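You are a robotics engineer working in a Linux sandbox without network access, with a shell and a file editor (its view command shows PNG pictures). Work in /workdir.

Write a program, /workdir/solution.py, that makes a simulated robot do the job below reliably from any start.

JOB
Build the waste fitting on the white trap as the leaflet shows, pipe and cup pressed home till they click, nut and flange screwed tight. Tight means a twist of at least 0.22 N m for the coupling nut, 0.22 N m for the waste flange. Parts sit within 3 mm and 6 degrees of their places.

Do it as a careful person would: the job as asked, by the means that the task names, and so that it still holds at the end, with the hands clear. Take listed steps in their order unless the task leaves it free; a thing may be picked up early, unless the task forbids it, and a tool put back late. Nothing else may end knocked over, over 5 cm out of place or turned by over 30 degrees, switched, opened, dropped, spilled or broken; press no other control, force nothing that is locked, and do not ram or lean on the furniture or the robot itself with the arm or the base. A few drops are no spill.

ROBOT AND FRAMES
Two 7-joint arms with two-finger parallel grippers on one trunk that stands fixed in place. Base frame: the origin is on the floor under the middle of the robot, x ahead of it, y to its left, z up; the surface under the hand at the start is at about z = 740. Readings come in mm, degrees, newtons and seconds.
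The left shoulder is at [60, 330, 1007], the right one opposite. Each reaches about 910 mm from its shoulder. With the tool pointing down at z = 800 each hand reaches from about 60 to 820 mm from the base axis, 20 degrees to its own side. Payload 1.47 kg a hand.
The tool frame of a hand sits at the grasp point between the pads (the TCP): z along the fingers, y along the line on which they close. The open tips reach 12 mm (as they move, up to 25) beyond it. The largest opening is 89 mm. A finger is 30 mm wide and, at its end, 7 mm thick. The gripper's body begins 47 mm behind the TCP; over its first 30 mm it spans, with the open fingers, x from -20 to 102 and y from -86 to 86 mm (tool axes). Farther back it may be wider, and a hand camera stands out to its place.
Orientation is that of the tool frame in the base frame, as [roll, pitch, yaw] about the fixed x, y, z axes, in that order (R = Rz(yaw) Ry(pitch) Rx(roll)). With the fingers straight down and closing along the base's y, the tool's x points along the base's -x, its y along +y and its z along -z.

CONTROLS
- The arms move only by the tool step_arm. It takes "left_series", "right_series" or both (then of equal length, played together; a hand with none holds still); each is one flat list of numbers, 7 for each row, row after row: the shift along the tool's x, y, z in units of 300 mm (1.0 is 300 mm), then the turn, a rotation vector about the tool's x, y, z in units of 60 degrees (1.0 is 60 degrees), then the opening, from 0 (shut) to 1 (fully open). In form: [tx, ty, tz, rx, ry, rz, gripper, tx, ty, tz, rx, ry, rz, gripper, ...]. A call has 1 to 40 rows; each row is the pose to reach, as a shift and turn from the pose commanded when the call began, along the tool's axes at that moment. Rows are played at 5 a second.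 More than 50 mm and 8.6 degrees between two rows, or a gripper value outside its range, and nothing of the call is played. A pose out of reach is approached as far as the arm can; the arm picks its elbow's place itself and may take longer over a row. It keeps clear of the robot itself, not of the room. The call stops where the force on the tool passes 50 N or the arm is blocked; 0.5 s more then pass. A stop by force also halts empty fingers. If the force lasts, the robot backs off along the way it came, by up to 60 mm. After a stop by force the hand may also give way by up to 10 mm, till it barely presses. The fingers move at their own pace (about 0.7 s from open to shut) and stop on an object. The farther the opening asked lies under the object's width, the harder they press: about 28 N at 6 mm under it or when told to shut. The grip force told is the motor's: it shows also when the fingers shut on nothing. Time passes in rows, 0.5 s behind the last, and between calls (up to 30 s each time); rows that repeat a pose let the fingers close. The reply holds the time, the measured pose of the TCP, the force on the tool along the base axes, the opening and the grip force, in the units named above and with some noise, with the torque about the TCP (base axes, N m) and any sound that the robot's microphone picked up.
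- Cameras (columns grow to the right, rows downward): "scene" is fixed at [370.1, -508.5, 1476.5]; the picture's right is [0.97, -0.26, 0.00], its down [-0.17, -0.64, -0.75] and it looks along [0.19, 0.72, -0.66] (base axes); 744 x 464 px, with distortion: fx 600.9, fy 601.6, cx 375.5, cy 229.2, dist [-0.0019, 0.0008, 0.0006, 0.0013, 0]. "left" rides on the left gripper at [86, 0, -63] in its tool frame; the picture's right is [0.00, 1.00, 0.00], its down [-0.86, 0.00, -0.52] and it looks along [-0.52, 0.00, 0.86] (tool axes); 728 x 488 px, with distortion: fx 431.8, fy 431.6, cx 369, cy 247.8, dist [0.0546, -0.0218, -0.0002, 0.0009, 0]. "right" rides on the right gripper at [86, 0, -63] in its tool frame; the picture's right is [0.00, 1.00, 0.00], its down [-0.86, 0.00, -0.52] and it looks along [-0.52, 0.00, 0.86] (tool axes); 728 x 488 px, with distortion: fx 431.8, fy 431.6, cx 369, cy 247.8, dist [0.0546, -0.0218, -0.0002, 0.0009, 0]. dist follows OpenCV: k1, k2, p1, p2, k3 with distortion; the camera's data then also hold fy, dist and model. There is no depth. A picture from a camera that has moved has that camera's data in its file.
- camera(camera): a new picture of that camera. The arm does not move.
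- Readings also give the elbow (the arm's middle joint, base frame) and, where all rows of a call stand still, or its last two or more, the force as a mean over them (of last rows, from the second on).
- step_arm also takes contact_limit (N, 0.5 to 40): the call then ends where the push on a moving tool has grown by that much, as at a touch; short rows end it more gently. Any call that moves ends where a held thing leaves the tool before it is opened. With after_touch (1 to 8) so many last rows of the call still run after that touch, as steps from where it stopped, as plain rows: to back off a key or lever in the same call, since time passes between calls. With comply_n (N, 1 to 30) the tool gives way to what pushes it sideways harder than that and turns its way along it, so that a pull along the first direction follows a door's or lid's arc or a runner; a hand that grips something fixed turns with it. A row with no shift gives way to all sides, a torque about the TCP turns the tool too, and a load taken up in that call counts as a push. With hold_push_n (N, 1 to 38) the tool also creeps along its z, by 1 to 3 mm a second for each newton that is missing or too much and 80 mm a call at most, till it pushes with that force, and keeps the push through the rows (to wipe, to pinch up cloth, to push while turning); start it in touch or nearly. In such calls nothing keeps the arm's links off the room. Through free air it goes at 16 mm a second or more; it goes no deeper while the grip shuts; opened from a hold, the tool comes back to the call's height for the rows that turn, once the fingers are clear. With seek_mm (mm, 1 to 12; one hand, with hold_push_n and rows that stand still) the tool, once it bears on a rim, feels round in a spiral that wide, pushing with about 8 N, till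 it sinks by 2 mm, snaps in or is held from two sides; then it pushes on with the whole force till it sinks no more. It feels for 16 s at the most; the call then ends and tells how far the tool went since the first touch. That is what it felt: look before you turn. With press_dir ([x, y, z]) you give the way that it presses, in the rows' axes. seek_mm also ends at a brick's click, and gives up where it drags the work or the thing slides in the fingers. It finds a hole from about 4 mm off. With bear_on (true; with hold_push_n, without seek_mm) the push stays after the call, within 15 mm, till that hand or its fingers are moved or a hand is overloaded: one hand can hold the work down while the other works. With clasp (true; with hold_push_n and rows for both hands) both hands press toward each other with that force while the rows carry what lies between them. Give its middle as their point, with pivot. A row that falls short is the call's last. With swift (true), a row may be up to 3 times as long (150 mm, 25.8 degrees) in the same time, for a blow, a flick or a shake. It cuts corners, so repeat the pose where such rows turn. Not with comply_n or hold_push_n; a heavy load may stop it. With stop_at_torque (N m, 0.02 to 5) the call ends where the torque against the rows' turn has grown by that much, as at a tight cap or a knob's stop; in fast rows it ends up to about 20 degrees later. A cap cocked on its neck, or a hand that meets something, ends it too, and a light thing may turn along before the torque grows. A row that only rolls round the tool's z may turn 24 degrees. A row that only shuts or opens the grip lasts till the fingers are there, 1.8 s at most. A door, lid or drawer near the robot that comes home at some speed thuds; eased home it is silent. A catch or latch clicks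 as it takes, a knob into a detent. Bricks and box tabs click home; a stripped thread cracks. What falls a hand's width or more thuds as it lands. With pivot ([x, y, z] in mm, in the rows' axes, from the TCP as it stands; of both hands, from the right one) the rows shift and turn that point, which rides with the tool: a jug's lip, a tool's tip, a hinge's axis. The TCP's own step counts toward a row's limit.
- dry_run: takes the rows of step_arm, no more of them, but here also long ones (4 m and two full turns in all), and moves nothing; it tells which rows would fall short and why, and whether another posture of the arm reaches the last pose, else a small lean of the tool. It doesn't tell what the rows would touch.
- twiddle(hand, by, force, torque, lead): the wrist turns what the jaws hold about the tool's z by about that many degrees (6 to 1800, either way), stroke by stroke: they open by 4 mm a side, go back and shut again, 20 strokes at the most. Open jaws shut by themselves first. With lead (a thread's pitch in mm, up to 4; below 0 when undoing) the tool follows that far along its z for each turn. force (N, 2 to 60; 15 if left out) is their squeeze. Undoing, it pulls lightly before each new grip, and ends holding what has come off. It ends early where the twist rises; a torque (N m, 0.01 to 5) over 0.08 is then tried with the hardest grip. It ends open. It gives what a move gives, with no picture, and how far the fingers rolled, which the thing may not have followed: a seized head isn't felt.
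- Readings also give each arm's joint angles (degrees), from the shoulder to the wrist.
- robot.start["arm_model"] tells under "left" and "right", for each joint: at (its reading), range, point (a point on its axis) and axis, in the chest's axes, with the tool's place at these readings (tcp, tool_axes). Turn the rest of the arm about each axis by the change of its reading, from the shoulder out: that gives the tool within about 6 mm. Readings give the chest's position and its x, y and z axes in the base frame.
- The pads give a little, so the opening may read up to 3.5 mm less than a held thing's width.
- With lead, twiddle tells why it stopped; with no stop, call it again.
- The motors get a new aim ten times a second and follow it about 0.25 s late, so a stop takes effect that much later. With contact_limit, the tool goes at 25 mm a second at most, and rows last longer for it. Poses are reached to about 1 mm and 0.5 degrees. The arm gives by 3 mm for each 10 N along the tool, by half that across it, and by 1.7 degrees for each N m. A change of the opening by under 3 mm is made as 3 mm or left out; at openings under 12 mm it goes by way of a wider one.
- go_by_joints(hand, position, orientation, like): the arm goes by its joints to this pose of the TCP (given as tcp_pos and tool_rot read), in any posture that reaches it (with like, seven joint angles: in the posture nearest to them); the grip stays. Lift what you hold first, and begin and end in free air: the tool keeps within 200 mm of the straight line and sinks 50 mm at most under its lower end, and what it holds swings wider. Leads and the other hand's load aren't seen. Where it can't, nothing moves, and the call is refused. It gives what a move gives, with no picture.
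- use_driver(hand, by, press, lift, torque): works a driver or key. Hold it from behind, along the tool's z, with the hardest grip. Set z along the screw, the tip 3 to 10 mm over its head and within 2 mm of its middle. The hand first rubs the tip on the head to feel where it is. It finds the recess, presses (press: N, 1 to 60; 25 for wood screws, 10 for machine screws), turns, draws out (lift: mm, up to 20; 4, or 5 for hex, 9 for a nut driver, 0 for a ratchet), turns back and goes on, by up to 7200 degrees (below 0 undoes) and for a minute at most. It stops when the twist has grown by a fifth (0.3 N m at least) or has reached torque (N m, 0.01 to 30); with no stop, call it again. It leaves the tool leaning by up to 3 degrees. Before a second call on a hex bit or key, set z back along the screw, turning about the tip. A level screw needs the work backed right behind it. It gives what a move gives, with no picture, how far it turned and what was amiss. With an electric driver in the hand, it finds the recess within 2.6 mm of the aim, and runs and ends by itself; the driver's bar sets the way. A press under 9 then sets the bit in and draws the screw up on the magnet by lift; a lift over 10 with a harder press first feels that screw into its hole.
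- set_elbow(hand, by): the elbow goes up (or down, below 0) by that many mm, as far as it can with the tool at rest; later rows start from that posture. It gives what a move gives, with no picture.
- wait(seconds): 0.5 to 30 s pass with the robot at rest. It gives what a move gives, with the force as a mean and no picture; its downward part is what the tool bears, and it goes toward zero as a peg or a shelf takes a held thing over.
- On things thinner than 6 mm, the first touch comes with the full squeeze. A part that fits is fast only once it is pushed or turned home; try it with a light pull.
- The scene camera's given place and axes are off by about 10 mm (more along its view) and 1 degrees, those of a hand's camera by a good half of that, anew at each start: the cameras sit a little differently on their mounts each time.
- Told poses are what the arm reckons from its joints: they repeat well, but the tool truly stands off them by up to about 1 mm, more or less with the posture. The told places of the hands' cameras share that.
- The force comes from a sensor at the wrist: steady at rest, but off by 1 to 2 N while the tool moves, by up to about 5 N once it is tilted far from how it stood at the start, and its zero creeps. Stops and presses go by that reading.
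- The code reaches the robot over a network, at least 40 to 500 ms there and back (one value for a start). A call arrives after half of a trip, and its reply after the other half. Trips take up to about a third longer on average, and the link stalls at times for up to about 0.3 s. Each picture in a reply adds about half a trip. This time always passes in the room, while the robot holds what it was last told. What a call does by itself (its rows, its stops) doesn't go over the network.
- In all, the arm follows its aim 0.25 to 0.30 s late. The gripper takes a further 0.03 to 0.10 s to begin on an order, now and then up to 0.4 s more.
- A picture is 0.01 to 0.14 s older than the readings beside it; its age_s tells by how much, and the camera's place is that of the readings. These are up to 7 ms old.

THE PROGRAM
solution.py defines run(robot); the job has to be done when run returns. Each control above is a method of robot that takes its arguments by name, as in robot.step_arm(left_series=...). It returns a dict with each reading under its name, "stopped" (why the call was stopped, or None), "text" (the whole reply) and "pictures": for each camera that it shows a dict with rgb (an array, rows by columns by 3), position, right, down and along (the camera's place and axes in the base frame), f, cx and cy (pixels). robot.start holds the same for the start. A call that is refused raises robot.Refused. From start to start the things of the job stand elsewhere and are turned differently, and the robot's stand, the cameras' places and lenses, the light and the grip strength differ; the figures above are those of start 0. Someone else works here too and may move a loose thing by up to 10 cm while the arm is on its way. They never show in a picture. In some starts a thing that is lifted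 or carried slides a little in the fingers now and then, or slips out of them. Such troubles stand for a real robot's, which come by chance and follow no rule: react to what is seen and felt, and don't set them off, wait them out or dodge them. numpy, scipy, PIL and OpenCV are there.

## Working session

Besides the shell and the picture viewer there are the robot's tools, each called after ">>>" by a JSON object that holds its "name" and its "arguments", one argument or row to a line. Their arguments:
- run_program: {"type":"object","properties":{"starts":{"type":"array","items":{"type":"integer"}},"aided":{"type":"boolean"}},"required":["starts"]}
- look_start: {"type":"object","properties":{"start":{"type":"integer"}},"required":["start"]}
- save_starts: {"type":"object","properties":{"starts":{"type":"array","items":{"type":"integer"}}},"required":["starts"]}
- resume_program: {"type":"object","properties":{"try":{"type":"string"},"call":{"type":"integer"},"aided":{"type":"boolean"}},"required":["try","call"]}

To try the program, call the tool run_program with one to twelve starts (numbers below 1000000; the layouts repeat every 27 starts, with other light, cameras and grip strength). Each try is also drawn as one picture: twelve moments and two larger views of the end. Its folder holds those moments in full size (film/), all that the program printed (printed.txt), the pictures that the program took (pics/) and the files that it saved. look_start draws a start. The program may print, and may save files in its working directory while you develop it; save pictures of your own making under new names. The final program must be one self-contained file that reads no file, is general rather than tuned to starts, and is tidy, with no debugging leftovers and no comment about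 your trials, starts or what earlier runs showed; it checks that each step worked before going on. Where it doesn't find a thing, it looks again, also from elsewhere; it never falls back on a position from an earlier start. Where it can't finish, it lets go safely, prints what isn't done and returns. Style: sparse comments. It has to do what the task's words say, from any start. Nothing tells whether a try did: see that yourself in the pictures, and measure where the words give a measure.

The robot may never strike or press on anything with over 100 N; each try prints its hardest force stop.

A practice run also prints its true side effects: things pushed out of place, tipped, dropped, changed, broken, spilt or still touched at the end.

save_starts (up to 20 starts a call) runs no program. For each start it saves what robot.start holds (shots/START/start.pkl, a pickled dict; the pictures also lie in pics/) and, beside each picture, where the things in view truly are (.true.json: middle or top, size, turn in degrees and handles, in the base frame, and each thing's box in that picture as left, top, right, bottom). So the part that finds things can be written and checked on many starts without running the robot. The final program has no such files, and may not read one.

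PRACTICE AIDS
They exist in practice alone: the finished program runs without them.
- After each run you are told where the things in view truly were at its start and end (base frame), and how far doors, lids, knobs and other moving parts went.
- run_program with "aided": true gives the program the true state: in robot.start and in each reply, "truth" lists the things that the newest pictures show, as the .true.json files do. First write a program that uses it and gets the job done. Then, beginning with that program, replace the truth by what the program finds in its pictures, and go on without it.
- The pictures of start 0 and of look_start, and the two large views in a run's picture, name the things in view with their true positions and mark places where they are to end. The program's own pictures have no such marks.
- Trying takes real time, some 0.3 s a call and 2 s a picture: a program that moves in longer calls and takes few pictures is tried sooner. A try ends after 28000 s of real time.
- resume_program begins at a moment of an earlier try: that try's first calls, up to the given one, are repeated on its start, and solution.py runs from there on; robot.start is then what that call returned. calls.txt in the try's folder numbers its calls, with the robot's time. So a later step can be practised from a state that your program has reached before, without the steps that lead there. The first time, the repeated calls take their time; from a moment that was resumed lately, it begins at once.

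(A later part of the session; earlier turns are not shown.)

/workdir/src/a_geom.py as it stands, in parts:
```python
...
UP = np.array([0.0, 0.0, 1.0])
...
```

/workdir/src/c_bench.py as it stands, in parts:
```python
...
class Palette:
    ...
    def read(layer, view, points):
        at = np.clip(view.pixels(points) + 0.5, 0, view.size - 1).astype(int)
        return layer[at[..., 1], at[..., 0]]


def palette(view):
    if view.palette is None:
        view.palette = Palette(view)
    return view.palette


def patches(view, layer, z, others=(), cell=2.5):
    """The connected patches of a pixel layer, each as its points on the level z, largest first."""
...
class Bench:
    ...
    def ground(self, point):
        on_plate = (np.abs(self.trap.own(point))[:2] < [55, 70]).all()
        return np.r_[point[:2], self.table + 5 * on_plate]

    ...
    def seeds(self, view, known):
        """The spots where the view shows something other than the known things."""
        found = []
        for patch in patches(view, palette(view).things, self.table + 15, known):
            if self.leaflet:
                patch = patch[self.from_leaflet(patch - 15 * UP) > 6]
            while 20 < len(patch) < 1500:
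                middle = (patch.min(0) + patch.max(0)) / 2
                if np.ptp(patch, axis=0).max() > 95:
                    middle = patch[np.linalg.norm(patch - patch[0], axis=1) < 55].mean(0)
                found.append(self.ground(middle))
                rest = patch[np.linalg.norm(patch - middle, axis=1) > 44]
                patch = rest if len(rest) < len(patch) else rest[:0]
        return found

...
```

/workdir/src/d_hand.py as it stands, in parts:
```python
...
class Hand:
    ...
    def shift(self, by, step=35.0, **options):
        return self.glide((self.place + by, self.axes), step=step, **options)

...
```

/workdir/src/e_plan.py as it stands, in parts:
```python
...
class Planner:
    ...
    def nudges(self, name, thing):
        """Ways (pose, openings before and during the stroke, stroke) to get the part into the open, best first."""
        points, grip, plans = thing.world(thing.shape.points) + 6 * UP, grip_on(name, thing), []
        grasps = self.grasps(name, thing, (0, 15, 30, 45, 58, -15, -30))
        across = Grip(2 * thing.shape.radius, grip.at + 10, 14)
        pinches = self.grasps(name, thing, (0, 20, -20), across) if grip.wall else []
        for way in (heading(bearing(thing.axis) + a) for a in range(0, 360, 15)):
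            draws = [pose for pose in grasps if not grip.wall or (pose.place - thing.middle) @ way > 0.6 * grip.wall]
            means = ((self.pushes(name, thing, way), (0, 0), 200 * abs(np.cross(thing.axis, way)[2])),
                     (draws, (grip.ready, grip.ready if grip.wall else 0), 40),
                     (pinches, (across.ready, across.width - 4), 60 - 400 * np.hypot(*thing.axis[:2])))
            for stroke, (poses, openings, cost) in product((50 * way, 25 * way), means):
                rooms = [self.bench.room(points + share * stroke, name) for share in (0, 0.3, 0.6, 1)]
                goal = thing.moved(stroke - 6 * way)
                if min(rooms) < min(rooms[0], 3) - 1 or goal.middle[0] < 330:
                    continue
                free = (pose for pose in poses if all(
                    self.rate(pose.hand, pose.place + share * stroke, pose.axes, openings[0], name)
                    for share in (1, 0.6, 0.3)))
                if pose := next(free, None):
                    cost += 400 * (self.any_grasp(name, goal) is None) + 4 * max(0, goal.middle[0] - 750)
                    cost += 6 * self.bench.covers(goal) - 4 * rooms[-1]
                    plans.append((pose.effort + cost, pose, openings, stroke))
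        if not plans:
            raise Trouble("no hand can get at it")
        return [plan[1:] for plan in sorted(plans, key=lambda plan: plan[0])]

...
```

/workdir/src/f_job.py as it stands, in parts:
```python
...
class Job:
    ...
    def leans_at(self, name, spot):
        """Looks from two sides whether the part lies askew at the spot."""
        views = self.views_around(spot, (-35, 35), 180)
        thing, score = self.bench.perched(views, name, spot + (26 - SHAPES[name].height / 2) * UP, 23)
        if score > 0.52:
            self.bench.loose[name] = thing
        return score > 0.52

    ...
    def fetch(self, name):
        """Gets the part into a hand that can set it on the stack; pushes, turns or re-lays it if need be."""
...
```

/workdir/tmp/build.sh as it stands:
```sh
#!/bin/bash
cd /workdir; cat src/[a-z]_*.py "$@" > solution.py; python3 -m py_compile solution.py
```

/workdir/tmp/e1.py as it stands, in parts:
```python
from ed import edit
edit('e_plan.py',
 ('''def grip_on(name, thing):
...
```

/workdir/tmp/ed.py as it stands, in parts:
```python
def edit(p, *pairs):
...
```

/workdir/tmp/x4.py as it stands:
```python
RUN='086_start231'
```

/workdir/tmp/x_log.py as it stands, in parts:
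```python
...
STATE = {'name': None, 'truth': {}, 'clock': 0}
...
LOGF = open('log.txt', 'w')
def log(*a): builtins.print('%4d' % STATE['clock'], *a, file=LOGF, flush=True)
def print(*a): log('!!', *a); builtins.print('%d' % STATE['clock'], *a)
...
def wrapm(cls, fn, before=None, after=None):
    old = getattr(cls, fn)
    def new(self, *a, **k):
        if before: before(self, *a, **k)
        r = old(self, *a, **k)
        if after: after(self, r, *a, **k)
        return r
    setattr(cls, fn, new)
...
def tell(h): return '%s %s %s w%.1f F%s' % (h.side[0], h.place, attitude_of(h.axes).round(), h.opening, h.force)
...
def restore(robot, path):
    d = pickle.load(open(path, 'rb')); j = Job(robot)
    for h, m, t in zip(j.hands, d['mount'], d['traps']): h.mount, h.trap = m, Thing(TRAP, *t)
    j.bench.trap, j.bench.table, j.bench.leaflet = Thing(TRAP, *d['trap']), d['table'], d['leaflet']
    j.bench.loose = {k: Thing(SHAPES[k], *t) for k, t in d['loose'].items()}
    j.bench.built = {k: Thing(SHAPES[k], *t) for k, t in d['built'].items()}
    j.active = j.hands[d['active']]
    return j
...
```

```bash
cd /workdir && grep -B3 -A2 -i "force on the tool\|passed 50\|50 N" runs/089_start230/log.txt | cut -c1-200 | head -12; grep -A7 -m2 "let go" runs/089_start230/log.txt | cut -c1-150; grep -A7 "let go" runs/089_start231/log.txt | cut -c1-150 | tail -9; cd tmp; python3 - <<'EOF'
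from ed import edit
edit('e_plan.py',('(across.ready, across.width - 4)','(across.ready, 0.6 * across.width)'))
edit('c_bench.py',('''        found = []
        for patch in patches(view, palette(view).things, self.table + 15, known):
''','''        found, layers = [], (palette(view).things, palette(view).red)
        for patch in (patch for layer in layers for patch in patches(view, layer, self.table + 15, known)):
'''),
('''                found.append(self.ground(middle))
''','''                if all(np.hypot(*(middle - spot)[:2]) > 6 for spot in found):
                    found.append(self.ground(middle))
'''))
EOF
cat > x_resume3.py <<'EOF'

wrapm(Hand, 'jaws', after=lambda h, r, w: log('  jaws', round(w, 1), tell(h)))
def run(robot):
    name = STATE['name'] = NAMES[0]
    j = restore(robot, '/workdir/runs/%s/state_%s.pkl' % (RUN, name))
    j.active = j.hands[ACTIVE]
    j.bench.loose.pop(name, None); j.upset.add(name)
    j.active.shift(60 * UP)
    j.leans_at(name, j.bench.ground(np.array(NEAR)))
    try: j.fetch(name); builtins.print('got it')
    except Trouble as t: print(t)
    LOGF.flush(); builtins.print(open('log.txt').read()[:2500])
EOF
cd ..; echo "RUN='085_start226'; NAMES=['gasket']; ACTIVE=0; NEAR=[709.,299,740]" > tmp/x4.py; tmp/build.sh tmp/x_log.py tmp/x4.py tmp/x_resume3.py
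```

```text
 232   wipe {'hold_push_n': 5} [-179.3 -463.     2.4] 22.1 [0.4 0.6 3. ]
 234   wipe {'hold_push_n': 9} [-179.  -469.     0.4] 22.8 [-1.1  3.9  8.3]
 237   wipe {'hold_push_n': 14} [-178.3 -476.7    0.1] 21.6 [-3.2  1.9 15.4]
 238   >> ['stopped in row 6 (right hand): the force on the tool passed its limit at 50 N (the readings are from after the stop)']
 238   wipe {'hold_push_n': 20} [-178.4 -479.6    0.8] 21.6 [-0.6  0.3  1.4]
 243   shut w 0.0 low corner 24.9 [-0.2 -0.3 -0.3]
 130   let go r [ 418.3 -306.9  769.2] [10.  0. -0.] w11.5 F[0.  0.  0.1] [-179.9 -470.3    0. ]
 133   push 4  tips [-180.9 -456.3    4.8] w 11.5 [0.9 0.6 4.1]
 136   wipe {'hold_push_n': 5} [-179.  -463.1    4.1] 21.6 [-0.5  0.9  4.1]
 138   wipe {'hold_push_n': 9} [-177.6 -469.5    0.8] 22.8 [-2.3  2.8  8.8]
 140   wipe {'hold_push_n': 14} [-175.6 -474.3    0.6] 23.5 [-2.4  6.8 13.7]
 142   wipe {'hold_push_n': 20} [-173.7 -484.3    0.1] 32.4 [-4.3  1.4 18.9]
 143   >> ['stopped in row 2 (right hand): the held thing left the tool']
 147   shut w 0.0 low corner 25.3 [-0.1 -0.2 -0.2]
--
 180   let go r [ 420.7 -307.2  769.5] [ 0. -0.  0.] w11.5 F[-0.2 -0.3  0. ] [-180.3 -470.4   -0. ]
 182   push 4  tips [-178.9 -456.8    4.9] w 11.5 [-0.5 -1.2  4.1]
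 186   wipe {'hold_push_n': 5} [-178.1 -463.3    3.9] 22.1 [0.4 0.7 3.3]
 188   wipe {'hold_push_n': 9} [-178.2 -469.2    0.5] 22.8 [-1.2  2.4  8.4]
 190   wipe {'hold_push_n': 14} [-177.4 -473.7    0.6] 23.3 [-2.3  7.  13.1]
 190   >> ['stopped in row 2 (right hand): the held thing left the tool']
 190   wipe {'hold_push_n': 20} [-177.2 -477.3    0.8] 22.1 [-0.5 -0.3  1.3]
 196   shut w 0.0 low corner 24.6 [-0.1 -0.1 -0.2]
--
 388   let go r [ 501.1 -303.2  768.5] [ 1.  0. -0.] w9.2 F[0.2 0.  0.2] [-150.  -279.3    0.1]
 390   push 4  tips [-148.4 -302.4    3.6] w 9.2 [-1.   0.1  4.3]
 394   wipe {'hold_push_n': 5} [-148.  -296.9    0.4] 19.1 [-0.7 -2.7  4.5]
 396   wipe {'hold_push_n': 9} [-147.1 -287.9    0.4] 19.1 [-1.  -0.1  8.1]
 399   wipe {'hold_push_n': 14} [-146.8 -282.5    0.1] 19.5 [-2.2 -4.5 13.7]
 401   wipe {'hold_push_n': 20} [-146.7 -273.9   -0.1] 19.1 [-3.8 -2.3 18.4]
 406   shut w 0.0 low corner 24.5 [ 0.   0.2 -0.4]
 410 loose seal(426,-337) gasket(500,-254) nut(548,-81) plug(673,-285) flange(437,-33) pipe(746,221,t90 b87) cup(683,138)
```

>>> {"name": "resume_program", "arguments": {
  "try": "085_start226",
  "call": 60,
  "aided": true
}}

```text
start 226: the program ran to its end; ended at 237 s after 40 calls; force stops 0; side effects: wa gasket is still touched; picture: runs/090_start226/film.png
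truly, at the start (base frame, mm): pipe seal middle [613.0, 443.0, 744.0], turned 115.0 degrees; waste gasket middle [623.0, -76.0, 744.0], turned -166.0 degrees; basin plug middle [725.0, -64.0, 755.0], turned 31.0 degrees; tail pipe middle [541.0, 328.0, 756.0], turned 62.0 degrees; coupling nut middle [688.0, 320.0, 751.0], turned -110.0 degrees; waste cup middle [519.0, 218.0, 762.0], turned 122.0 degrees; waste flange middle [663.0, -201.0, 754.0], turned 2.0 degrees
truly, at the end (base frame, mm): pipe seal middle [613.0, 443.0, 744.0], turned 115.0 degrees; waste gasket middle [737.0, 263.0, 805.0], turned 36.0 degrees; basin plug middle [725.0, -64.0, 755.0], turned 31.0 degrees; tail pipe middle [541.0, 328.0, 756.0], turned 62.0 degrees; coupling nut middle [688.0, 320.0, 751.0], turned -110.0 degrees; waste cup middle [519.0, 218.0, 762.0], turned 122.0 degrees; waste flange middle [663.0, -201.0, 754.0], turned 2.0 degrees; leaflet middle [912.0, 119.0, 873.0], turned -94.0 degrees; contact glue tube middle [940.0, 600.0, 815.0], turned -70.0 degrees
got it
 145   >> ['taken']
 145   >> ['taken']
 156   repose [-34.  19.  32. 110.   9.  38. -48.]
 161   perched 0.78 [109.  199.3  18.7] err [0.2 0.2 0.4] tilt 31/31
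 161 nudge
 193   jaws 33.6 l [712.2 295.6 774.8] [-44.  -0.  -0.] w55.9 F[0.4 0.  0.6]
 194   >> ['stopped in row 3 (left hand): the held thing left the tool']
 199   jaws 71.0 l [747.6 260.4 774.7] [-44.  -0.  -0.] w70.8 F[0.1 0.2 0. ]
 205 loose seal(612,442) cup(519,217) gasket(737,262) nut(687,320) pipe(540,327,t90 b150) plug(725,-65) flange(663,-201)
 212   confirm True turned 0 [0.0, 0.0] err [0.2 0.5 0.6] tilt 0/0
 212 take left [743.3 285.  768.3] [-15.  -0.   0.] effort 1
 225   touch True low corner 0.0 [ 0.2 -0.2  0.4]
 234   shut w 9.2 low corner 3.2 [ 0.3 -0.1  0.3]
 234   jaws 0 l [743.9 285.5 768.4] [-15.  -0.  -0.] w9.2 F[ 0.3 -0.1  0.3]
 236   load [ 0.  -0.  -0.4] turn 0.2 [0.78, 0.78] w 9.2 err [-0.2 -0.1  0.6] tilt 0/0
```

```bash
cd /workdir; echo "RUN='076_start1014'; NAMES=['seal']; ACTIVE=1; NEAR=[550.,-48,740]" > tmp/x4.py; tmp/build.sh tmp/x_log.py tmp/x4.py tmp/x_resume3.py
```

```text
(no output)
```

>>> {"name": "resume_program", "arguments": {
  "try": "075_start1014",
  "call": 110,
  "aided": true
}}

```text
start 1014: the program ran to its end; ended at 301 s after 40 calls; force stops 0; side effects: wa seal is still touched; picture: runs/091_start1014/film.png
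truly, at the start (base frame, mm): pipe seal middle [552.0, -9.0, 744.0], turned -93.0 degrees; waste gasket middle [634.0, -167.0, 744.0], turned 172.0 degrees; basin plug middle [673.0, -285.0, 755.0], turned 38.0 degrees; tail pipe middle [747.0, 221.0, 756.0], turned -139.0 degrees; coupling nut middle [550.0, -82.0, 751.0], turned -116.0 degrees; waste cup middle [684.0, 138.0, 762.0], turned -172.0 degrees; waste flange middle [439.0, -32.0, 754.0], turned -65.0 degrees
truly, at the end (base frame, mm): pipe seal middle [538.0, -14.0, 804.0], turned -52.0 degrees; waste gasket middle [634.0, -167.0, 744.0], turned 172.0 degrees; basin plug middle [673.0, -285.0, 755.0], turned 38.0 degrees; tail pipe middle [650.0, 0.0, 842.0], turned 73.0 degrees; coupling nut middle [551.0, -86.0, 751.0], turned -117.0 degrees; waste cup middle [684.0, 138.0, 762.0], turned -172.0 degrees; waste flange middle [439.0, -32.0, 754.0], turned -65.0 degrees; leaflet middle [937.0, -47.0, 873.0], turned -93.0 degrees
got it
 210   >> ['taken']
 210   >> ['taken']
 220   perched 0.85 [-99.7 -55.   17.7] err [0.2 0.3 0. ] tilt 51/52
 220 nudge
 253   jaws 23.8 l [551.1 -47.4 774. ] [-90.  -0.   0.] w23.1 F[-0.1  0.2  0.1]
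 258   jaws 54.6 l [537.5   0.5 773.9] [-90.  -0.   0.] w55.1 F[-0.3  0.  -0.2]
 269 loose seal(537,-13) gasket(633,-166) flange(438,-31) nut(551,-85) cup(684,139) plug(674,-284)
 273   confirm True turned 0 [0.19, 0.0] err [ 0.1 -0.3  0.4] tilt 0/0
 273 take left [547.9  -4.4 769.3] [-45.  -0.   0.] effort 9
 292   touch True low corner -0.4 [0.  0.1 0.2]
 299   shut w 11.7 low corner 4.1 [0.1 0.  0.1]
 299   jaws 0 l [548.2  -4.  769.5] [-45.   0.  -0.] w11.7 F[0.1 0.  0.1]
 300   load [-0.4  0.  -0.3] turn 0.7 [0.71, 0.71] w 11.7 err [0.2 0.2 0.2] tilt 1/0
```

```bash
cd /workdir && cp tmp/solution_final1.py solution.py
```

```text
(no output)
```

```bash
cd /workdir && ls src tmp && cat tmp/build.sh && wc -l src/* && cat src/f_job.py
```

```text
src:
a_geom.py
b_view.py
c_bench.py
d_hand.py
e_plan.py
f_job.py

tmp:
at.py
build.sh
c_bench_before_depth.py
cam0.py
dev.py
e1.py
e2.py
ed.py
geo.py
geo_parts.py
geo_pipe.py
geo_trap.py
hard.pkl
last3.png
lib0.py
m.png
m1.png
mont.py
o1.txt
o2.txt
pal27.png
pal28.png
pal29.png
pal30.png
pal31.png
pal32.png
pal33.png
pal34.png
pal35.png
pal36.png
pal37.png
pal38.png
solution_final1.py
src_035
src_047
src_057
src_063
src_072
src_074
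summ.py
t1.py
t10.py
t11.py
t12.py
t13.py
t14.py
t15.py
t16.py
t17.py
t18.py
t19.py
t2.py
t20.py
t21.py
t22.py
t23.py
t24.py
t3.py
t4.py
t5.py
t6.py
t7.py
t8.py
t9.py
trap8.pkl
v.png
x1.py
x2.py
x3.py
x4.py
x_common.py
x_drop.py
x_free.py
x_lay.py
x_log.py
x_over.py
x_prop.py
x_prop2.py
x_resume.py
x_resume2.py
x_resume3.py
x_survey.py
#!/bin/bash
cd /workdir; cat src/[a-z]_*.py "$@" > solution.py; python3 -m py_compile solution.py
  219 src/a_geom.py
  185 src/b_view.py
  300 src/c_bench.py
  216 src/d_hand.py
  209 src/e_plan.py
  563 src/f_job.py
 1692 total


# ---------------------------------------------------------------- the job

TIGHT = 0.38
ATTEMPTS = 12
MEETING = np.array([470.0, 0.0, 1030.0])


class Job:
    def __init__(self, robot):
        self.robot = robot
        self.hands = [Hand(robot, side) for side in ("left", "right")]
        self.bench = Bench()
        self.planner = Planner(self.bench, self.hands)
        self.upset = set()
        self.misses = self.vain_nudges = 0
        self.active = self.hands[0]

    # ------------------------------------------------------------ moving

    def travel(self, hand, place, axes, but=None):
        for other in self.hands:
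            if other is not hand and not other.near(*other.home):
                self.move(other, *other.home)
        self.active = hand
        self.move(hand, place, axes, but)

    def move(self, hand, place, axes, but=None):
        for attempt in range(4):
            if attempt > 1 or hand.twisted():
                high = np.r_[hand.place[:2], max(hand.place[2], self.clear_level(hand))], hand.axes
                hand.glide(hand.chain.within_reach(*high))
                hand.repose(hand.place, hand.axes)
            if attempt and np.linalg.norm(hand.place - place) < 20:
                hand.glide((place, axes))
            else:
                hand.glide(*self.planner.route(hand, place, axes, but))
            if hand.near(place, axes):
                return
        raise Trouble("the hand does not get to its place")

    def clear_level(self, hand):
        top = max(thing.at(thing.shape.height)[2] for thing in self.bench.fixed())
        return top + (90 if hand.held is None else 130)

    # ------------------------------------------------------------ looking

    def prepare(self):
        """Finds the trap, the leaflet and the parts, and calibrates both cameras on the trap."""
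        for hand in self.hands:
            hand.repose(*hand.home)
        for offset in (0, 50, -40):
            views = self.sweep(offset, abs(offset))
            if self.bench.find_trap(sum(views, [])) and self.bench.find_leaflet(sum(views, [])):
                break
        else:
            raise Trouble("the trap or the leaflet's stand is not to be seen")
        for hand, seen in zip(self.hands, views):
            self.calibrate(hand)
            for view in seen:
                view.remount(hand.mount)
        self.bench.trap = self.hands[0].trap.moved((self.hands[1].trap.foot - self.hands[0].trap.foot) / 2)
        self.bench.table = self.bench.trap.foot[2]
        self.bench.find_leaflet(sum(views, []))
        self.bench.update(sum(views, []))

    def sweep(self, aside=0, higher=0, outward=0):
        """Views of the whole table from each hand."""
        views = []
        for hand in self.hands:
            views.append([])
            side = np.sign(hand.home[0][1])
            for x, y, lean in ((450, 330, 22), (640, 330, 31), (640, 70, 31), (450, 70, 22)):
                place = np.array([x, (y + aside) * side, 1020.0 + higher])
                hand.glide(hand.chain.within_reach(place, attitude(0, lean, outward * side)))
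                views[-1].append(hand.look())
            hand.glide(hand.home)
        return views

    def calibrate(self, hand):
        trap, views = self.bench.trap, []
        for twist, lean, distance in ((-110, 0, 100), (0, 25, 130), (110, 0, 100), (55, 12, 140), (-55, 12, 140)):
            axes = attitude(hand.chain.azimuth(trap.foot) + twist, lean)
            views.append(self.look_from(hand, trap.at(60) - distance * axes[:, 2], axes))
            try:
                hand.mount, hand.trap = calibrate(views, trap)
                return
            except Trouble:
                continue
        raise Trouble("the camera cannot be calibrated on the trap")

    def look_from(self, hand, place, axes):
        """A view from that pose, or from as near to it as reach and room allow."""
        place, axes = hand.chain.within_reach(place, axes)
        while self.bench.room(hand_points(FULL_OPENING) @ axes.T + place) < 22:
            place, axes = hand.chain.within_reach(place + 15 * UP, axes)
        hand.asked = FULL_OPENING
        self.travel(hand, place, axes)
        return hand.look()

    def nearest_hand(self, point):
        return min(self.hands, key=lambda hand: np.linalg.norm(point - hand.chain.shoulder))

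    def views_around(self, point, twists, distance):
        hand, spot = self.nearest_hand(point), self.bench.ground(np.maximum(point, [380, -np.inf, 0]))
        attitudes = [attitude(hand.chain.azimuth(spot) + twist, 22) for twist in twists]
        return [self.look_from(hand, spot - distance * axes[:, 2], axes) for axes in attitudes]

    def ever_wider(self, near):
        """Sets of views: around the point first, and then over the whole table."""
        if near is not None:
            yield self.views_around(near, (0,), 220)
            yield self.views_around(near, (70, -70), 280)
        for offsets in ((0, 0, 0), (60, 0, 25), (50, 50, 0)):
            self.withdraw()
            yield sum(self.sweep(*offsets), [])

    def search(self, name, near):
        """Finds the part where it rests on the table, or else where it leans on something."""
        strays = []
        for views in self.ever_wider(near):
            self.bench.loose.pop(name, None)
            self.bench.update(views, self.upset)
            if name in self.bench.loose and (name not in self.upset or self.confirm(name) or name in RINGS):
                return
            self.upset.add(name)
            self.bench.loose.pop(name, None)
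            strays += self.bench.strays(views)
        if not any(self.leans_at(name, spot) for spot in islice(clusters(strays), 4)):
            raise Lost("it is not to be found")

    def leans_at(self, name, spot):
        """Looks from two sides whether the part lies askew at the spot."""
        views = self.views_around(spot, (-35, 35), 180)
        thing, score = self.bench.perched(views, name, spot + (26 - SHAPES[name].height / 2) * UP, 23)
        if score > 0.52:
            self.bench.loose[name] = thing
        return score > 0.52

    def confirm(self, name):
        """Looks aslant at a part that may have fallen, to be sure of it and of how it lies."""
        thing = self.bench.loose[name]
        spot, toward = self.bench.ground(thing.middle), bearing(thing.axis)
        hand = self.nearest_hand(spot)
        azimuth = hand.chain.azimuth(spot)
        view = self.look_from(hand, spot + 85 * UP, attitude(azimuth + wrap(2 * (toward - azimuth)) / 2 * thing.lying))
        seen, score = best_first([self.bench.either_way(view, name, thing, True),
                                  *self.bench.sightings(view, name, spot, True)])[0]
        if score > 0.35:
            self.bench.loose[name] = seen
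        hidden = view.shows(thing.world(thing.shape.points), self.bench.fixed()).mean() < 0.7
        return score < 0.5 and self.leans_at(name, spot) or score > 0 or hidden

    def check_load(self, hand):
        """Finds how the part sits in the fingers now."""
        view, others = hand.look(), self.bench.fixed()
        slack = [1, 0.5, 1, 0.7, 2, 0.3]
        thing, support = view.fit(hand.load, slack, hand.axes, others)
        tilts = [hand.load.moved(0, turn(hand.axes[:, 1] * tilt)) for tilt in range(-24, 25, 8)]
        shifts = lattice(1, 12, 12, basis=hand.axes[:, [0, 2]])
        slid = best_first(view.slide(tilted, shifts, others) for tilted in tilts)[0][0]
        slid, slid_support = view.fit(slid, [3, 1, 3, 1.5, 6, 0.3], hand.axes, others)
        if slid_support > support + 0.08:
            thing, support = slid, slid_support
        if support < 0.3:
            raise Trouble("it does not show in the fingers")
        hand.held = thing.into(hand.place, hand.axes)

    def on_stack(self, hand, name):
        """The part as it sits on the stack, or None; one that lies askew up there counts as loose again."""
        def centred(thing):
            return np.hypot(*(thing.middle - hand.trap.foot)[:2]) < 3 and angle_between(thing.axis, UP) < 15

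        part, views, doubtful, others = PARTS[name], [], [], self.bench.fixed()
        top = max(part.meets, part.rests + SHAPES[name].height)
        middle, span = (part.rests + part.home) / 2, (part.rests - part.home) / 2 + 3
        for twist in (0, 70):
            view = self.look_from(hand, hand.trap.at(top + 50), attitude(hand.chain.azimuth(hand.trap.foot) + twist))
            thing = view.slide(Thing(SHAPES[name], hand.trap.at(middle)), lattice(0.7, 1.5, 1.5, span), others)[0]
            thing, support = view.fit(thing, [0.7, 0.7, 2, 3, 3, 0.01], others=others)
            if centred(thing) and colour_suits(view, name, thing, thing.world(thing.shape.top)):
                if support > 0.62:
                    return thing
                if name != "plug":  # fastening puts the other parts to the test
                    doubtful.append((thing, support))
            views.append(view)
        thing, score = best_first([*doubtful, self.bench.perched(views, name, hand.trap.at(part.meets), 13)])[0]
        if score > 0.45:
            if centred(thing):
                return thing
            self.bench.loose[name] = thing
        return None

    # ------------------------------------------------------------ handling

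    def take(self, name, grasp):
        hand, thing = grasp.hand, self.bench.loose[name]
        grip, wanted = grip_on(name, thing), thing.into(grasp.place, grasp.axes)
        hand.asked = grip.ready
        self.misses += 1
        self.travel(hand, grasp.place + HOVER * UP, grasp.axes)
        for rise in (HOVER, 20):
            seen, score = self.bench.sight(hand.look(), name, thing, 8, self.bench.fixed(), name in self.upset)
            if score < 0.35:
                raise Trouble("it is no longer where it was")
            spin = turn(UP * wrap(bearing(seen.axis) - bearing(thing.axis)) * thing.lying)
            thing = self.bench.loose[name] = thing.moved((seen.middle - thing.middle) * [1, 1, 0], spin)
            axes = thing.axes @ wanted.axes.T
            place = thing.foot - axes @ wanted.foot
            if rise == HOVER and hand.glide((place + 20 * UP, axes), step=5, contact_limit=5):
                raise Trouble("something is in the way of the fingers")
        hand.settle(place + 14 * UP, axes, tolerance=0.8)
        if hand.glide((place, axes), step=3, contact_limit=4) and hand.place[2] > place[2] + 2:
            raise Trouble("something is in the way of the fingers")
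        if grip.wall and hand.shift(-9 * UP, step=1, contact_limit=2):
            felt = np.clip(lowest_tip(hand.axes) + hand.place[2] - thing.lowest, -2.5, 2.5) * UP
            place, thing = place + felt, thing.moved(felt)
        hand.settle(place, axes, tolerance=0.8, height_tolerance=0.3 if grip.wall else 0.9)
        hand.jaws(0)
        held = thing.into(hand.place, hand.axes)
        held = held.moved(0, swing(held.axis, unit(held.axis * [1, 0, 1])))
        hand.last_held = held.moved((wanted.at(grip.at) - held.at(grip.at)) * [1 if grip.wall else 0, 1, 0])
        hand.taken = hand.axes
        if abs(hand.opening - grip.width) > 2.2:
            raise Trouble("the fingers did not get it")
        hand.held, self.misses = hand.last_held, 0
        del self.bench.loose[name]
        hand.shift(HOVER * UP, step=15)
        self.check_load(hand)

    def let_go(self, hand, name):
        grip = PARTS[name].grip
        if not grip.wall:
            hand.held = None
            hand.jaws(hand.opening + 14)
            hand.shift(HOVER * UP, step=12)
            return
        self.unjam(hand, grip)
        hand.shift(24 * UP, step=3)
        if self.clings(hand):
            raise Trouble("it sticks to the finger")
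        hand.shift((HOVER - 24) * UP)

    @staticmethod
    def unjam(hand, grip):
        """Frees a ring from the finger inside it: wiped along the table, or twisted to and fro on the stack."""
        on_table = hand.level(hand.load.middle) < 30
        hand.push(4 if on_table else 9)
        centre, hand.held = hand.load.middle, None
        if on_table:
            way = unit((centre - hand.place) * [1, 1, 0])
            hand.jaws(grip.width + 9.7)
            for force in (5, 9, 14, 20):
                hand.play([(hand.place + 1.2 * k * way, hand.axes) for k in range(1, 7)], hold_push_n=force)
            return hand.push(1.5, 4)
        hand.jaws(grip.width + 3.2)
        hand.push(2.5, 5)
        turns = [turn(UP * twist) for twist in (5, 10, 15, 10, 5, 0, -5, -10, -15, -10, -5, 0, 5, 10, 5, 0)]
        hand.play([(centre + rotation @ (hand.place - centre), rotation @ hand.axes) for rotation in turns],
                  [grip.width + wider for wider in [3.2] * 4 + [6.4] * 6 + [9.7] * 6])

    @staticmethod
    def clings(hand):
        """Shuts the jaws in the air to find out whether a ring is still on a finger."""
        hand.jaws(0)
        if hand.opening > 5:
            hand.held = hand.last_held
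        return hand.held is not None

    def lay_down(self, hand, name, handy=True):
        pose = self.planner.laying(hand, name, hand.held, hand.taken, handy)
        self.travel(hand, pose.place + HOVER * UP, pose.axes)
        hand.glide((pose.place + 15 * UP, pose.axes), step=5, contact_limit=4)
        hand.shift(-25 * UP, step=2, contact_limit=3)
        laid = hand.load
        self.let_go(hand, name)
        self.bench.loose[name] = laid

    def hand_over(self, giver, name):
        """Rights a part that is held upside down: the hands meet level, and the other one takes its top."""
        grip, side = PARTS[name].grip, np.sign(giver.home[0][1])
        taker = next(hand for hand in self.hands if hand is not giver)
        axes, offered = attitude(90 * side, 80), attitude(0, 0, -100 * side)
        offered = swing(offered @ giver.held.axis, -axes[:, 2]) @ offered
        self.travel(giver, MEETING - offered @ giver.held.middle, offered)
        self.check_load(giver)
        load, place = giver.load, grip.place(giver.load, axes)
        taker.asked = grip.ready
        self.move(taker, place - 90 * axes[:, 2], axes)
        taker.glide((place - 40 * axes[:, 2], axes), step=12)
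        if not taker.glide((place, axes), step=5, contact_limit=5):
            taker.settle(place, axes, tolerance=0.8)
            taker.jaws(0)
        taken, leaver = abs(taker.opening - grip.width) < 2.2, taker
        if taken:
            self.active, leaver, giver.held = taker, giver, None
            taker.held, taker.taken = load.into(taker.place, taker.axes), attitude(0)
        leaver.jaws(leaver.opening + 14)
        leaver.shift(-90 * leaver.axes[:, 2], step=12)
        if not taken:
            raise Trouble("the other hand did not get it")
        self.check_load(taker)

    def nudge(self, name):
        thing, self.misses = self.bench.loose[name], 0
        plans = self.planner.nudges(name, thing)
        pose, (opening, shut), stroke = plans[3 * self.vain_nudges % len(plans)]
        self.vain_nudges += 1
        hand = pose.hand
        hand.asked = opening
        self.travel(hand, pose.place + HOVER * UP, pose.axes)
        hand.settle(pose.place + 25 * UP, pose.axes, tolerance=0.8)
        if not hand.glide((pose.place, pose.axes), step=4, contact_limit=4):
            hand.jaws(shut)
            hand.shift(stroke, step=4, contact_limit=5)
            hand.jaws(opening)
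            hand.shift(-3 * unit(stroke))
        hand.shift(HOVER * UP, step=12)
        self.upset.add(name)
        self.search(name, thing.middle + stroke / 2)
        if np.linalg.norm(self.bench.loose[name].middle - thing.middle) > 10:
            self.vain_nudges = 0

    def fetch(self, name):
        """Gets the part into a hand that can set it on the stack; pushes, turns or re-lays it if need be."""
        for _ in range(8):
            hand = self.holder
            if hand is None:
                thing = self.bench.loose[name]
                grasp = self.planner.grasp_for_stack(name, thing) or self.planner.any_grasp(name, thing)
                if grasp and self.misses < 3:
                    self.take(name, grasp)
                else:
                    self.nudge(name)
            elif self.planner.settings(hand, name, hand.held):
                return hand
            elif hand.held.axis[2] > 0.8:
                self.hand_over(hand, name)
            else:
                self.lay_down(hand, name)
                self.search(name, self.bench.loose[name].middle)
        raise Trouble("it cannot be brought into a handy place")

    def aim(self, hand, name, height):
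        """Holds the part upright over the stack with its foot at that height."""
        self.check_load(hand)
        if too_deep(name, hand.held):
            raise Trouble("it has slid up the fingers")
        axes = swing(hand.load.axis, UP) @ hand.axes
        hand.settle(hand.trap.at(height) - axes @ hand.held.foot, axes, hand.held.foot)

    def set_on(self, hand, name):
        part = PARTS[name]
        axes = self.planner.settings(hand, name, hand.held)[0].axes
        self.travel(hand, hand.trap.at(part.meets + 25) - axes @ hand.held.foot, axes)

        def between(low, high):
            return low <= hand.level(hand.load.foot) < high

        for attempt in range(3):
            self.aim(hand, name, part.meets + 10)
            self.aim(hand, name, part.meets + 4)
            hand.shift((part.rests - part.meets - 12) * UP, step=1.5, contact_limit=3)
            if between(part.rests + 2.5, np.inf):
                hand.push(6)
                hand.push(1.5, 3)
                self.check_load(hand)
            if between(max(part.enters, part.rests + 2.5), np.inf) and attempt:
                hand.push(8, seek_mm=4)
                hand.push(1.5, 3)
            # What has entered and binds is pushed on; lifting it would pull the stack apart.
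            for force in (6, 12, 18, 24, 30, 36):
                if between(part.rests + 2.5, part.enters):
                    hand.push(force)
                    hand.push(1.5, 3)
            if between(0, max(part.enters, part.rests + 2.5)):
                return self.let_go(hand, name)
            hand.shift((hand.trap.at(part.meets + 20) - hand.load.foot) * UP, step=6)
        raise Trouble("it does not go on")

    def bear_on(self, name):
        """Sets the finger tips on the top of the part."""
        part = PARTS[name]
        pose = self.planner.over_stack(part.rests + SHAPES[name].height + 6, 20, part.press, self.active)
        hand = pose.hand
        hand.asked = part.press + 5
        self.travel(hand, pose.place + 15 * UP, pose.axes)
        hand.gauge(part.press)
        hand.settle(pose.place, pose.axes, tolerance=0.35)
        hand.shift(-11 * UP, step=1.5, contact_limit=3)
        return hand

    def back_off(self, hand, name):
        hand.push(1.5, 5)
        hand.jaws(max(hand.opening, PARTS[name].press) + 12)
        hand.shift((PARTS[name].rests + SHAPES[name].height + 25 - hand.level(hand.tips)) * UP, step=10)

    def click(self, name):
        """Presses the part with growing force till it is heard to click."""
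        def clicked():
            return any("snap" in listener.sounds for listener in self.hands)

        hand = self.bear_on(name)
        for force in (12, 20, 28, 35, 38, 38):
            if not clicked():
                hand.push(force)
        self.back_off(hand, name)
        if not clicked():
            raise Trouble("it does not click")

    def slide_down(self, name):
        """Pushes a ring to its seat: the seal first to the pipe's rim, then past it, then closely along the pipe."""
        part = PARTS[name]
        hand, seat, force = self.bear_on(name), part.home + SHAPES[name].height + 1.2, 13
        stages = [(part.press, seat)]
        if name == "seal":
            stages = [(part.press, part.meets + 2.5), (33.8, part.meets - 4.5), (32.7, seat)]
        for opening, goal in stages:
            if opening != part.press:
                hand.ease_off(1.5)
                hand.gauge(opening)
            for _ in range(25):
                before = hand.level(hand.tips)
                if before > part.meets - 1.5 and opening != part.press and abs(hand.force[2]) < 3:
                    hand.settle(np.r_[hand.trap.foot[:2], hand.place[2]], hand.axes, tolerance=0.3)
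                hand.push(force, 8 if before - goal > 12 else 4)
                now, spread = hand.level(hand.tips), hand.opening - opening
                arrived = now < goal + (force - 13) / 15 and spread < 2.5
                if arrived or spread >= 2.5 or force > 35:
                    break
                if before - now < (3 if before - goal > 12 else 1):
                    force += 3
                on_rim = abs(now - part.meets) < 1.5 and force > 16
                if before - now < 1 and spread < -0.5 or before - now < 0.5 and on_rim:
                    hand.ease_off(3 * on_rim)
                    hand.gauge(opening := opening + 0.4)
            if not arrived:
                self.back_off(hand, name)
                raise Trouble("it does not slide home")
        hand.push(force, 4)
        self.back_off(hand, name)

    def screw(self, name, height):
        grip = PARTS[name].grip
        tips = height + grip.at - grip.deep + 1
        hover = min(HOVER, PARTS[name].meets + 38 - tips)
        pose = self.planner.over_stack(tips, hover, grip.width, self.active, 65)
        hand = pose.hand
        hand.asked = grip.ready
        self.travel(hand, pose.place + hover * UP, pose.axes)
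        if hand.glide((pose.place, pose.axes), step=5, contact_limit=5):
            raise Trouble("something is in the way of the fingers")
        hand.settle(pose.place, pose.axes)
        for by in (1440, 480):
            hand.note(self.robot.twiddle(hand=hand.side, by=by, force=20, torque=TIGHT, lead=2.0))
            if hand.stopped:
                break
        tight = "rose to the torque" in hand.stopped
        hand.asked = max(hand.opening, grip.ready)
        hand.shift(hover * UP, step=12)
        hand.play([(hand.place, turn(UP * back) @ hand.axes) for back in range(8, 90, 8)])
        if not tight:
            raise Trouble("it does not get tight")

    # ------------------------------------------------------------ the steps

    @property
    def holder(self):
        return next((hand for hand in self.hands if hand.held is not None), None)

    def fit(self, name):
        """Brings the part home from wherever it is now."""
        part = PARTS[name]
        if self.holder or name in self.bench.loose:
            self.set_on(self.fetch(name), name)
        seen = self.on_stack(self.active, name)
        if seen is None:
            raise Trouble("it does not sit on the stack")
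        if name != "plug":
            if part.press is None:
                self.screw(name, self.active.level(seen.foot))
            elif part.grip.wall:
                self.slide_down(name)
            else:
                self.click(name)
            seen = self.on_stack(self.active, name)
        if seen is None or not -4 < self.active.level(seen.foot) - part.home < 3.5:
            raise Trouble("it is not seated")
        self.bench.built[name] = Thing(SHAPES[name], self.bench.trap.at(part.home))

    def recover(self, name, regrasp):
        """Lifts the hand clear and finds out where the part is."""
        hand = self.active
        spot = self.bench.loose[name].middle if name in self.bench.loose else hand.tips
        if hand.held is None and hand.asked == 0:
            hand.jaws(PARTS[name].grip.ready)
        if hand.place[2] < self.clear_level(hand):
            at_stack = np.hypot(*(hand.tips - hand.trap.foot)[:2]) < 40
            rise = PARTS[name].meets + 20 - hand.level(hand.tips) if at_stack else 0
            hand.shift(max(rise, HOVER / 2) * UP, step=8)
        if hand.held is not None or PARTS[name].grip.wall and self.clings(hand):
            self.bench.loose.pop(name, None)
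            if regrasp:
                self.lay_down(hand, name)
                self.search(name, self.bench.loose[name].middle)
        elif name in self.bench.loose and hand.level(spot) < 60:
            self.search(name, spot)
        else:
            self.bench.loose.pop(name, None)
            if self.on_stack(hand, name) is None and name not in self.bench.loose:
                self.search(name, spot)

    def complete(self, name):
        """Fits the part, with new attempts after any trouble; tells whether it is home."""
        for hand in self.hands:
            hand.sounds = ""
        for attempt in range(ATTEMPTS):
            try:
                if attempt:
                    self.recover(name, attempt % 2 == 0)
                elif name not in self.bench.loose:
                    self.search(name, None)
                self.fit(name)
                return True
            except (Trouble, self.robot.Refused) as trouble:
                print(f"{name}: {trouble}")
                if isinstance(trouble, Lost):
                    break
                if name not in self.bench.loose or self.active.level(self.bench.loose[name].middle) > 60:
                    self.upset.add(name)
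        return False

    def withdraw(self):
        for hand in self.hands:
            hand.asked = FULL_OPENING
            if not hand.near(*hand.home):
                self.move(hand, *hand.home)

    def finish(self, name):
        """Lays down what is still held and takes the hands away."""
        if self.bench.leaflet is None:  # the hands have not yet left their height
            return
        for _ in range(3):
            try:
                if self.holder:
                    self.lay_down(self.holder, name, handy=False)
                self.withdraw()
                return
            except (Trouble, self.robot.Refused) as trouble:
                print(f"letting go: {trouble}")


def run(robot):
    job, left = Job(robot), list(PARTS)
    try:
        job.prepare()
        while left and job.complete(left[0]):
            left.pop(0)
    except (Trouble, robot.Refused) as trouble:
        print(f"stopped: {trouble}")
    job.finish(next(iter(left), None))
    print("not fitted: " + ", ".join(left) if left else "the waste fitting is built")
```

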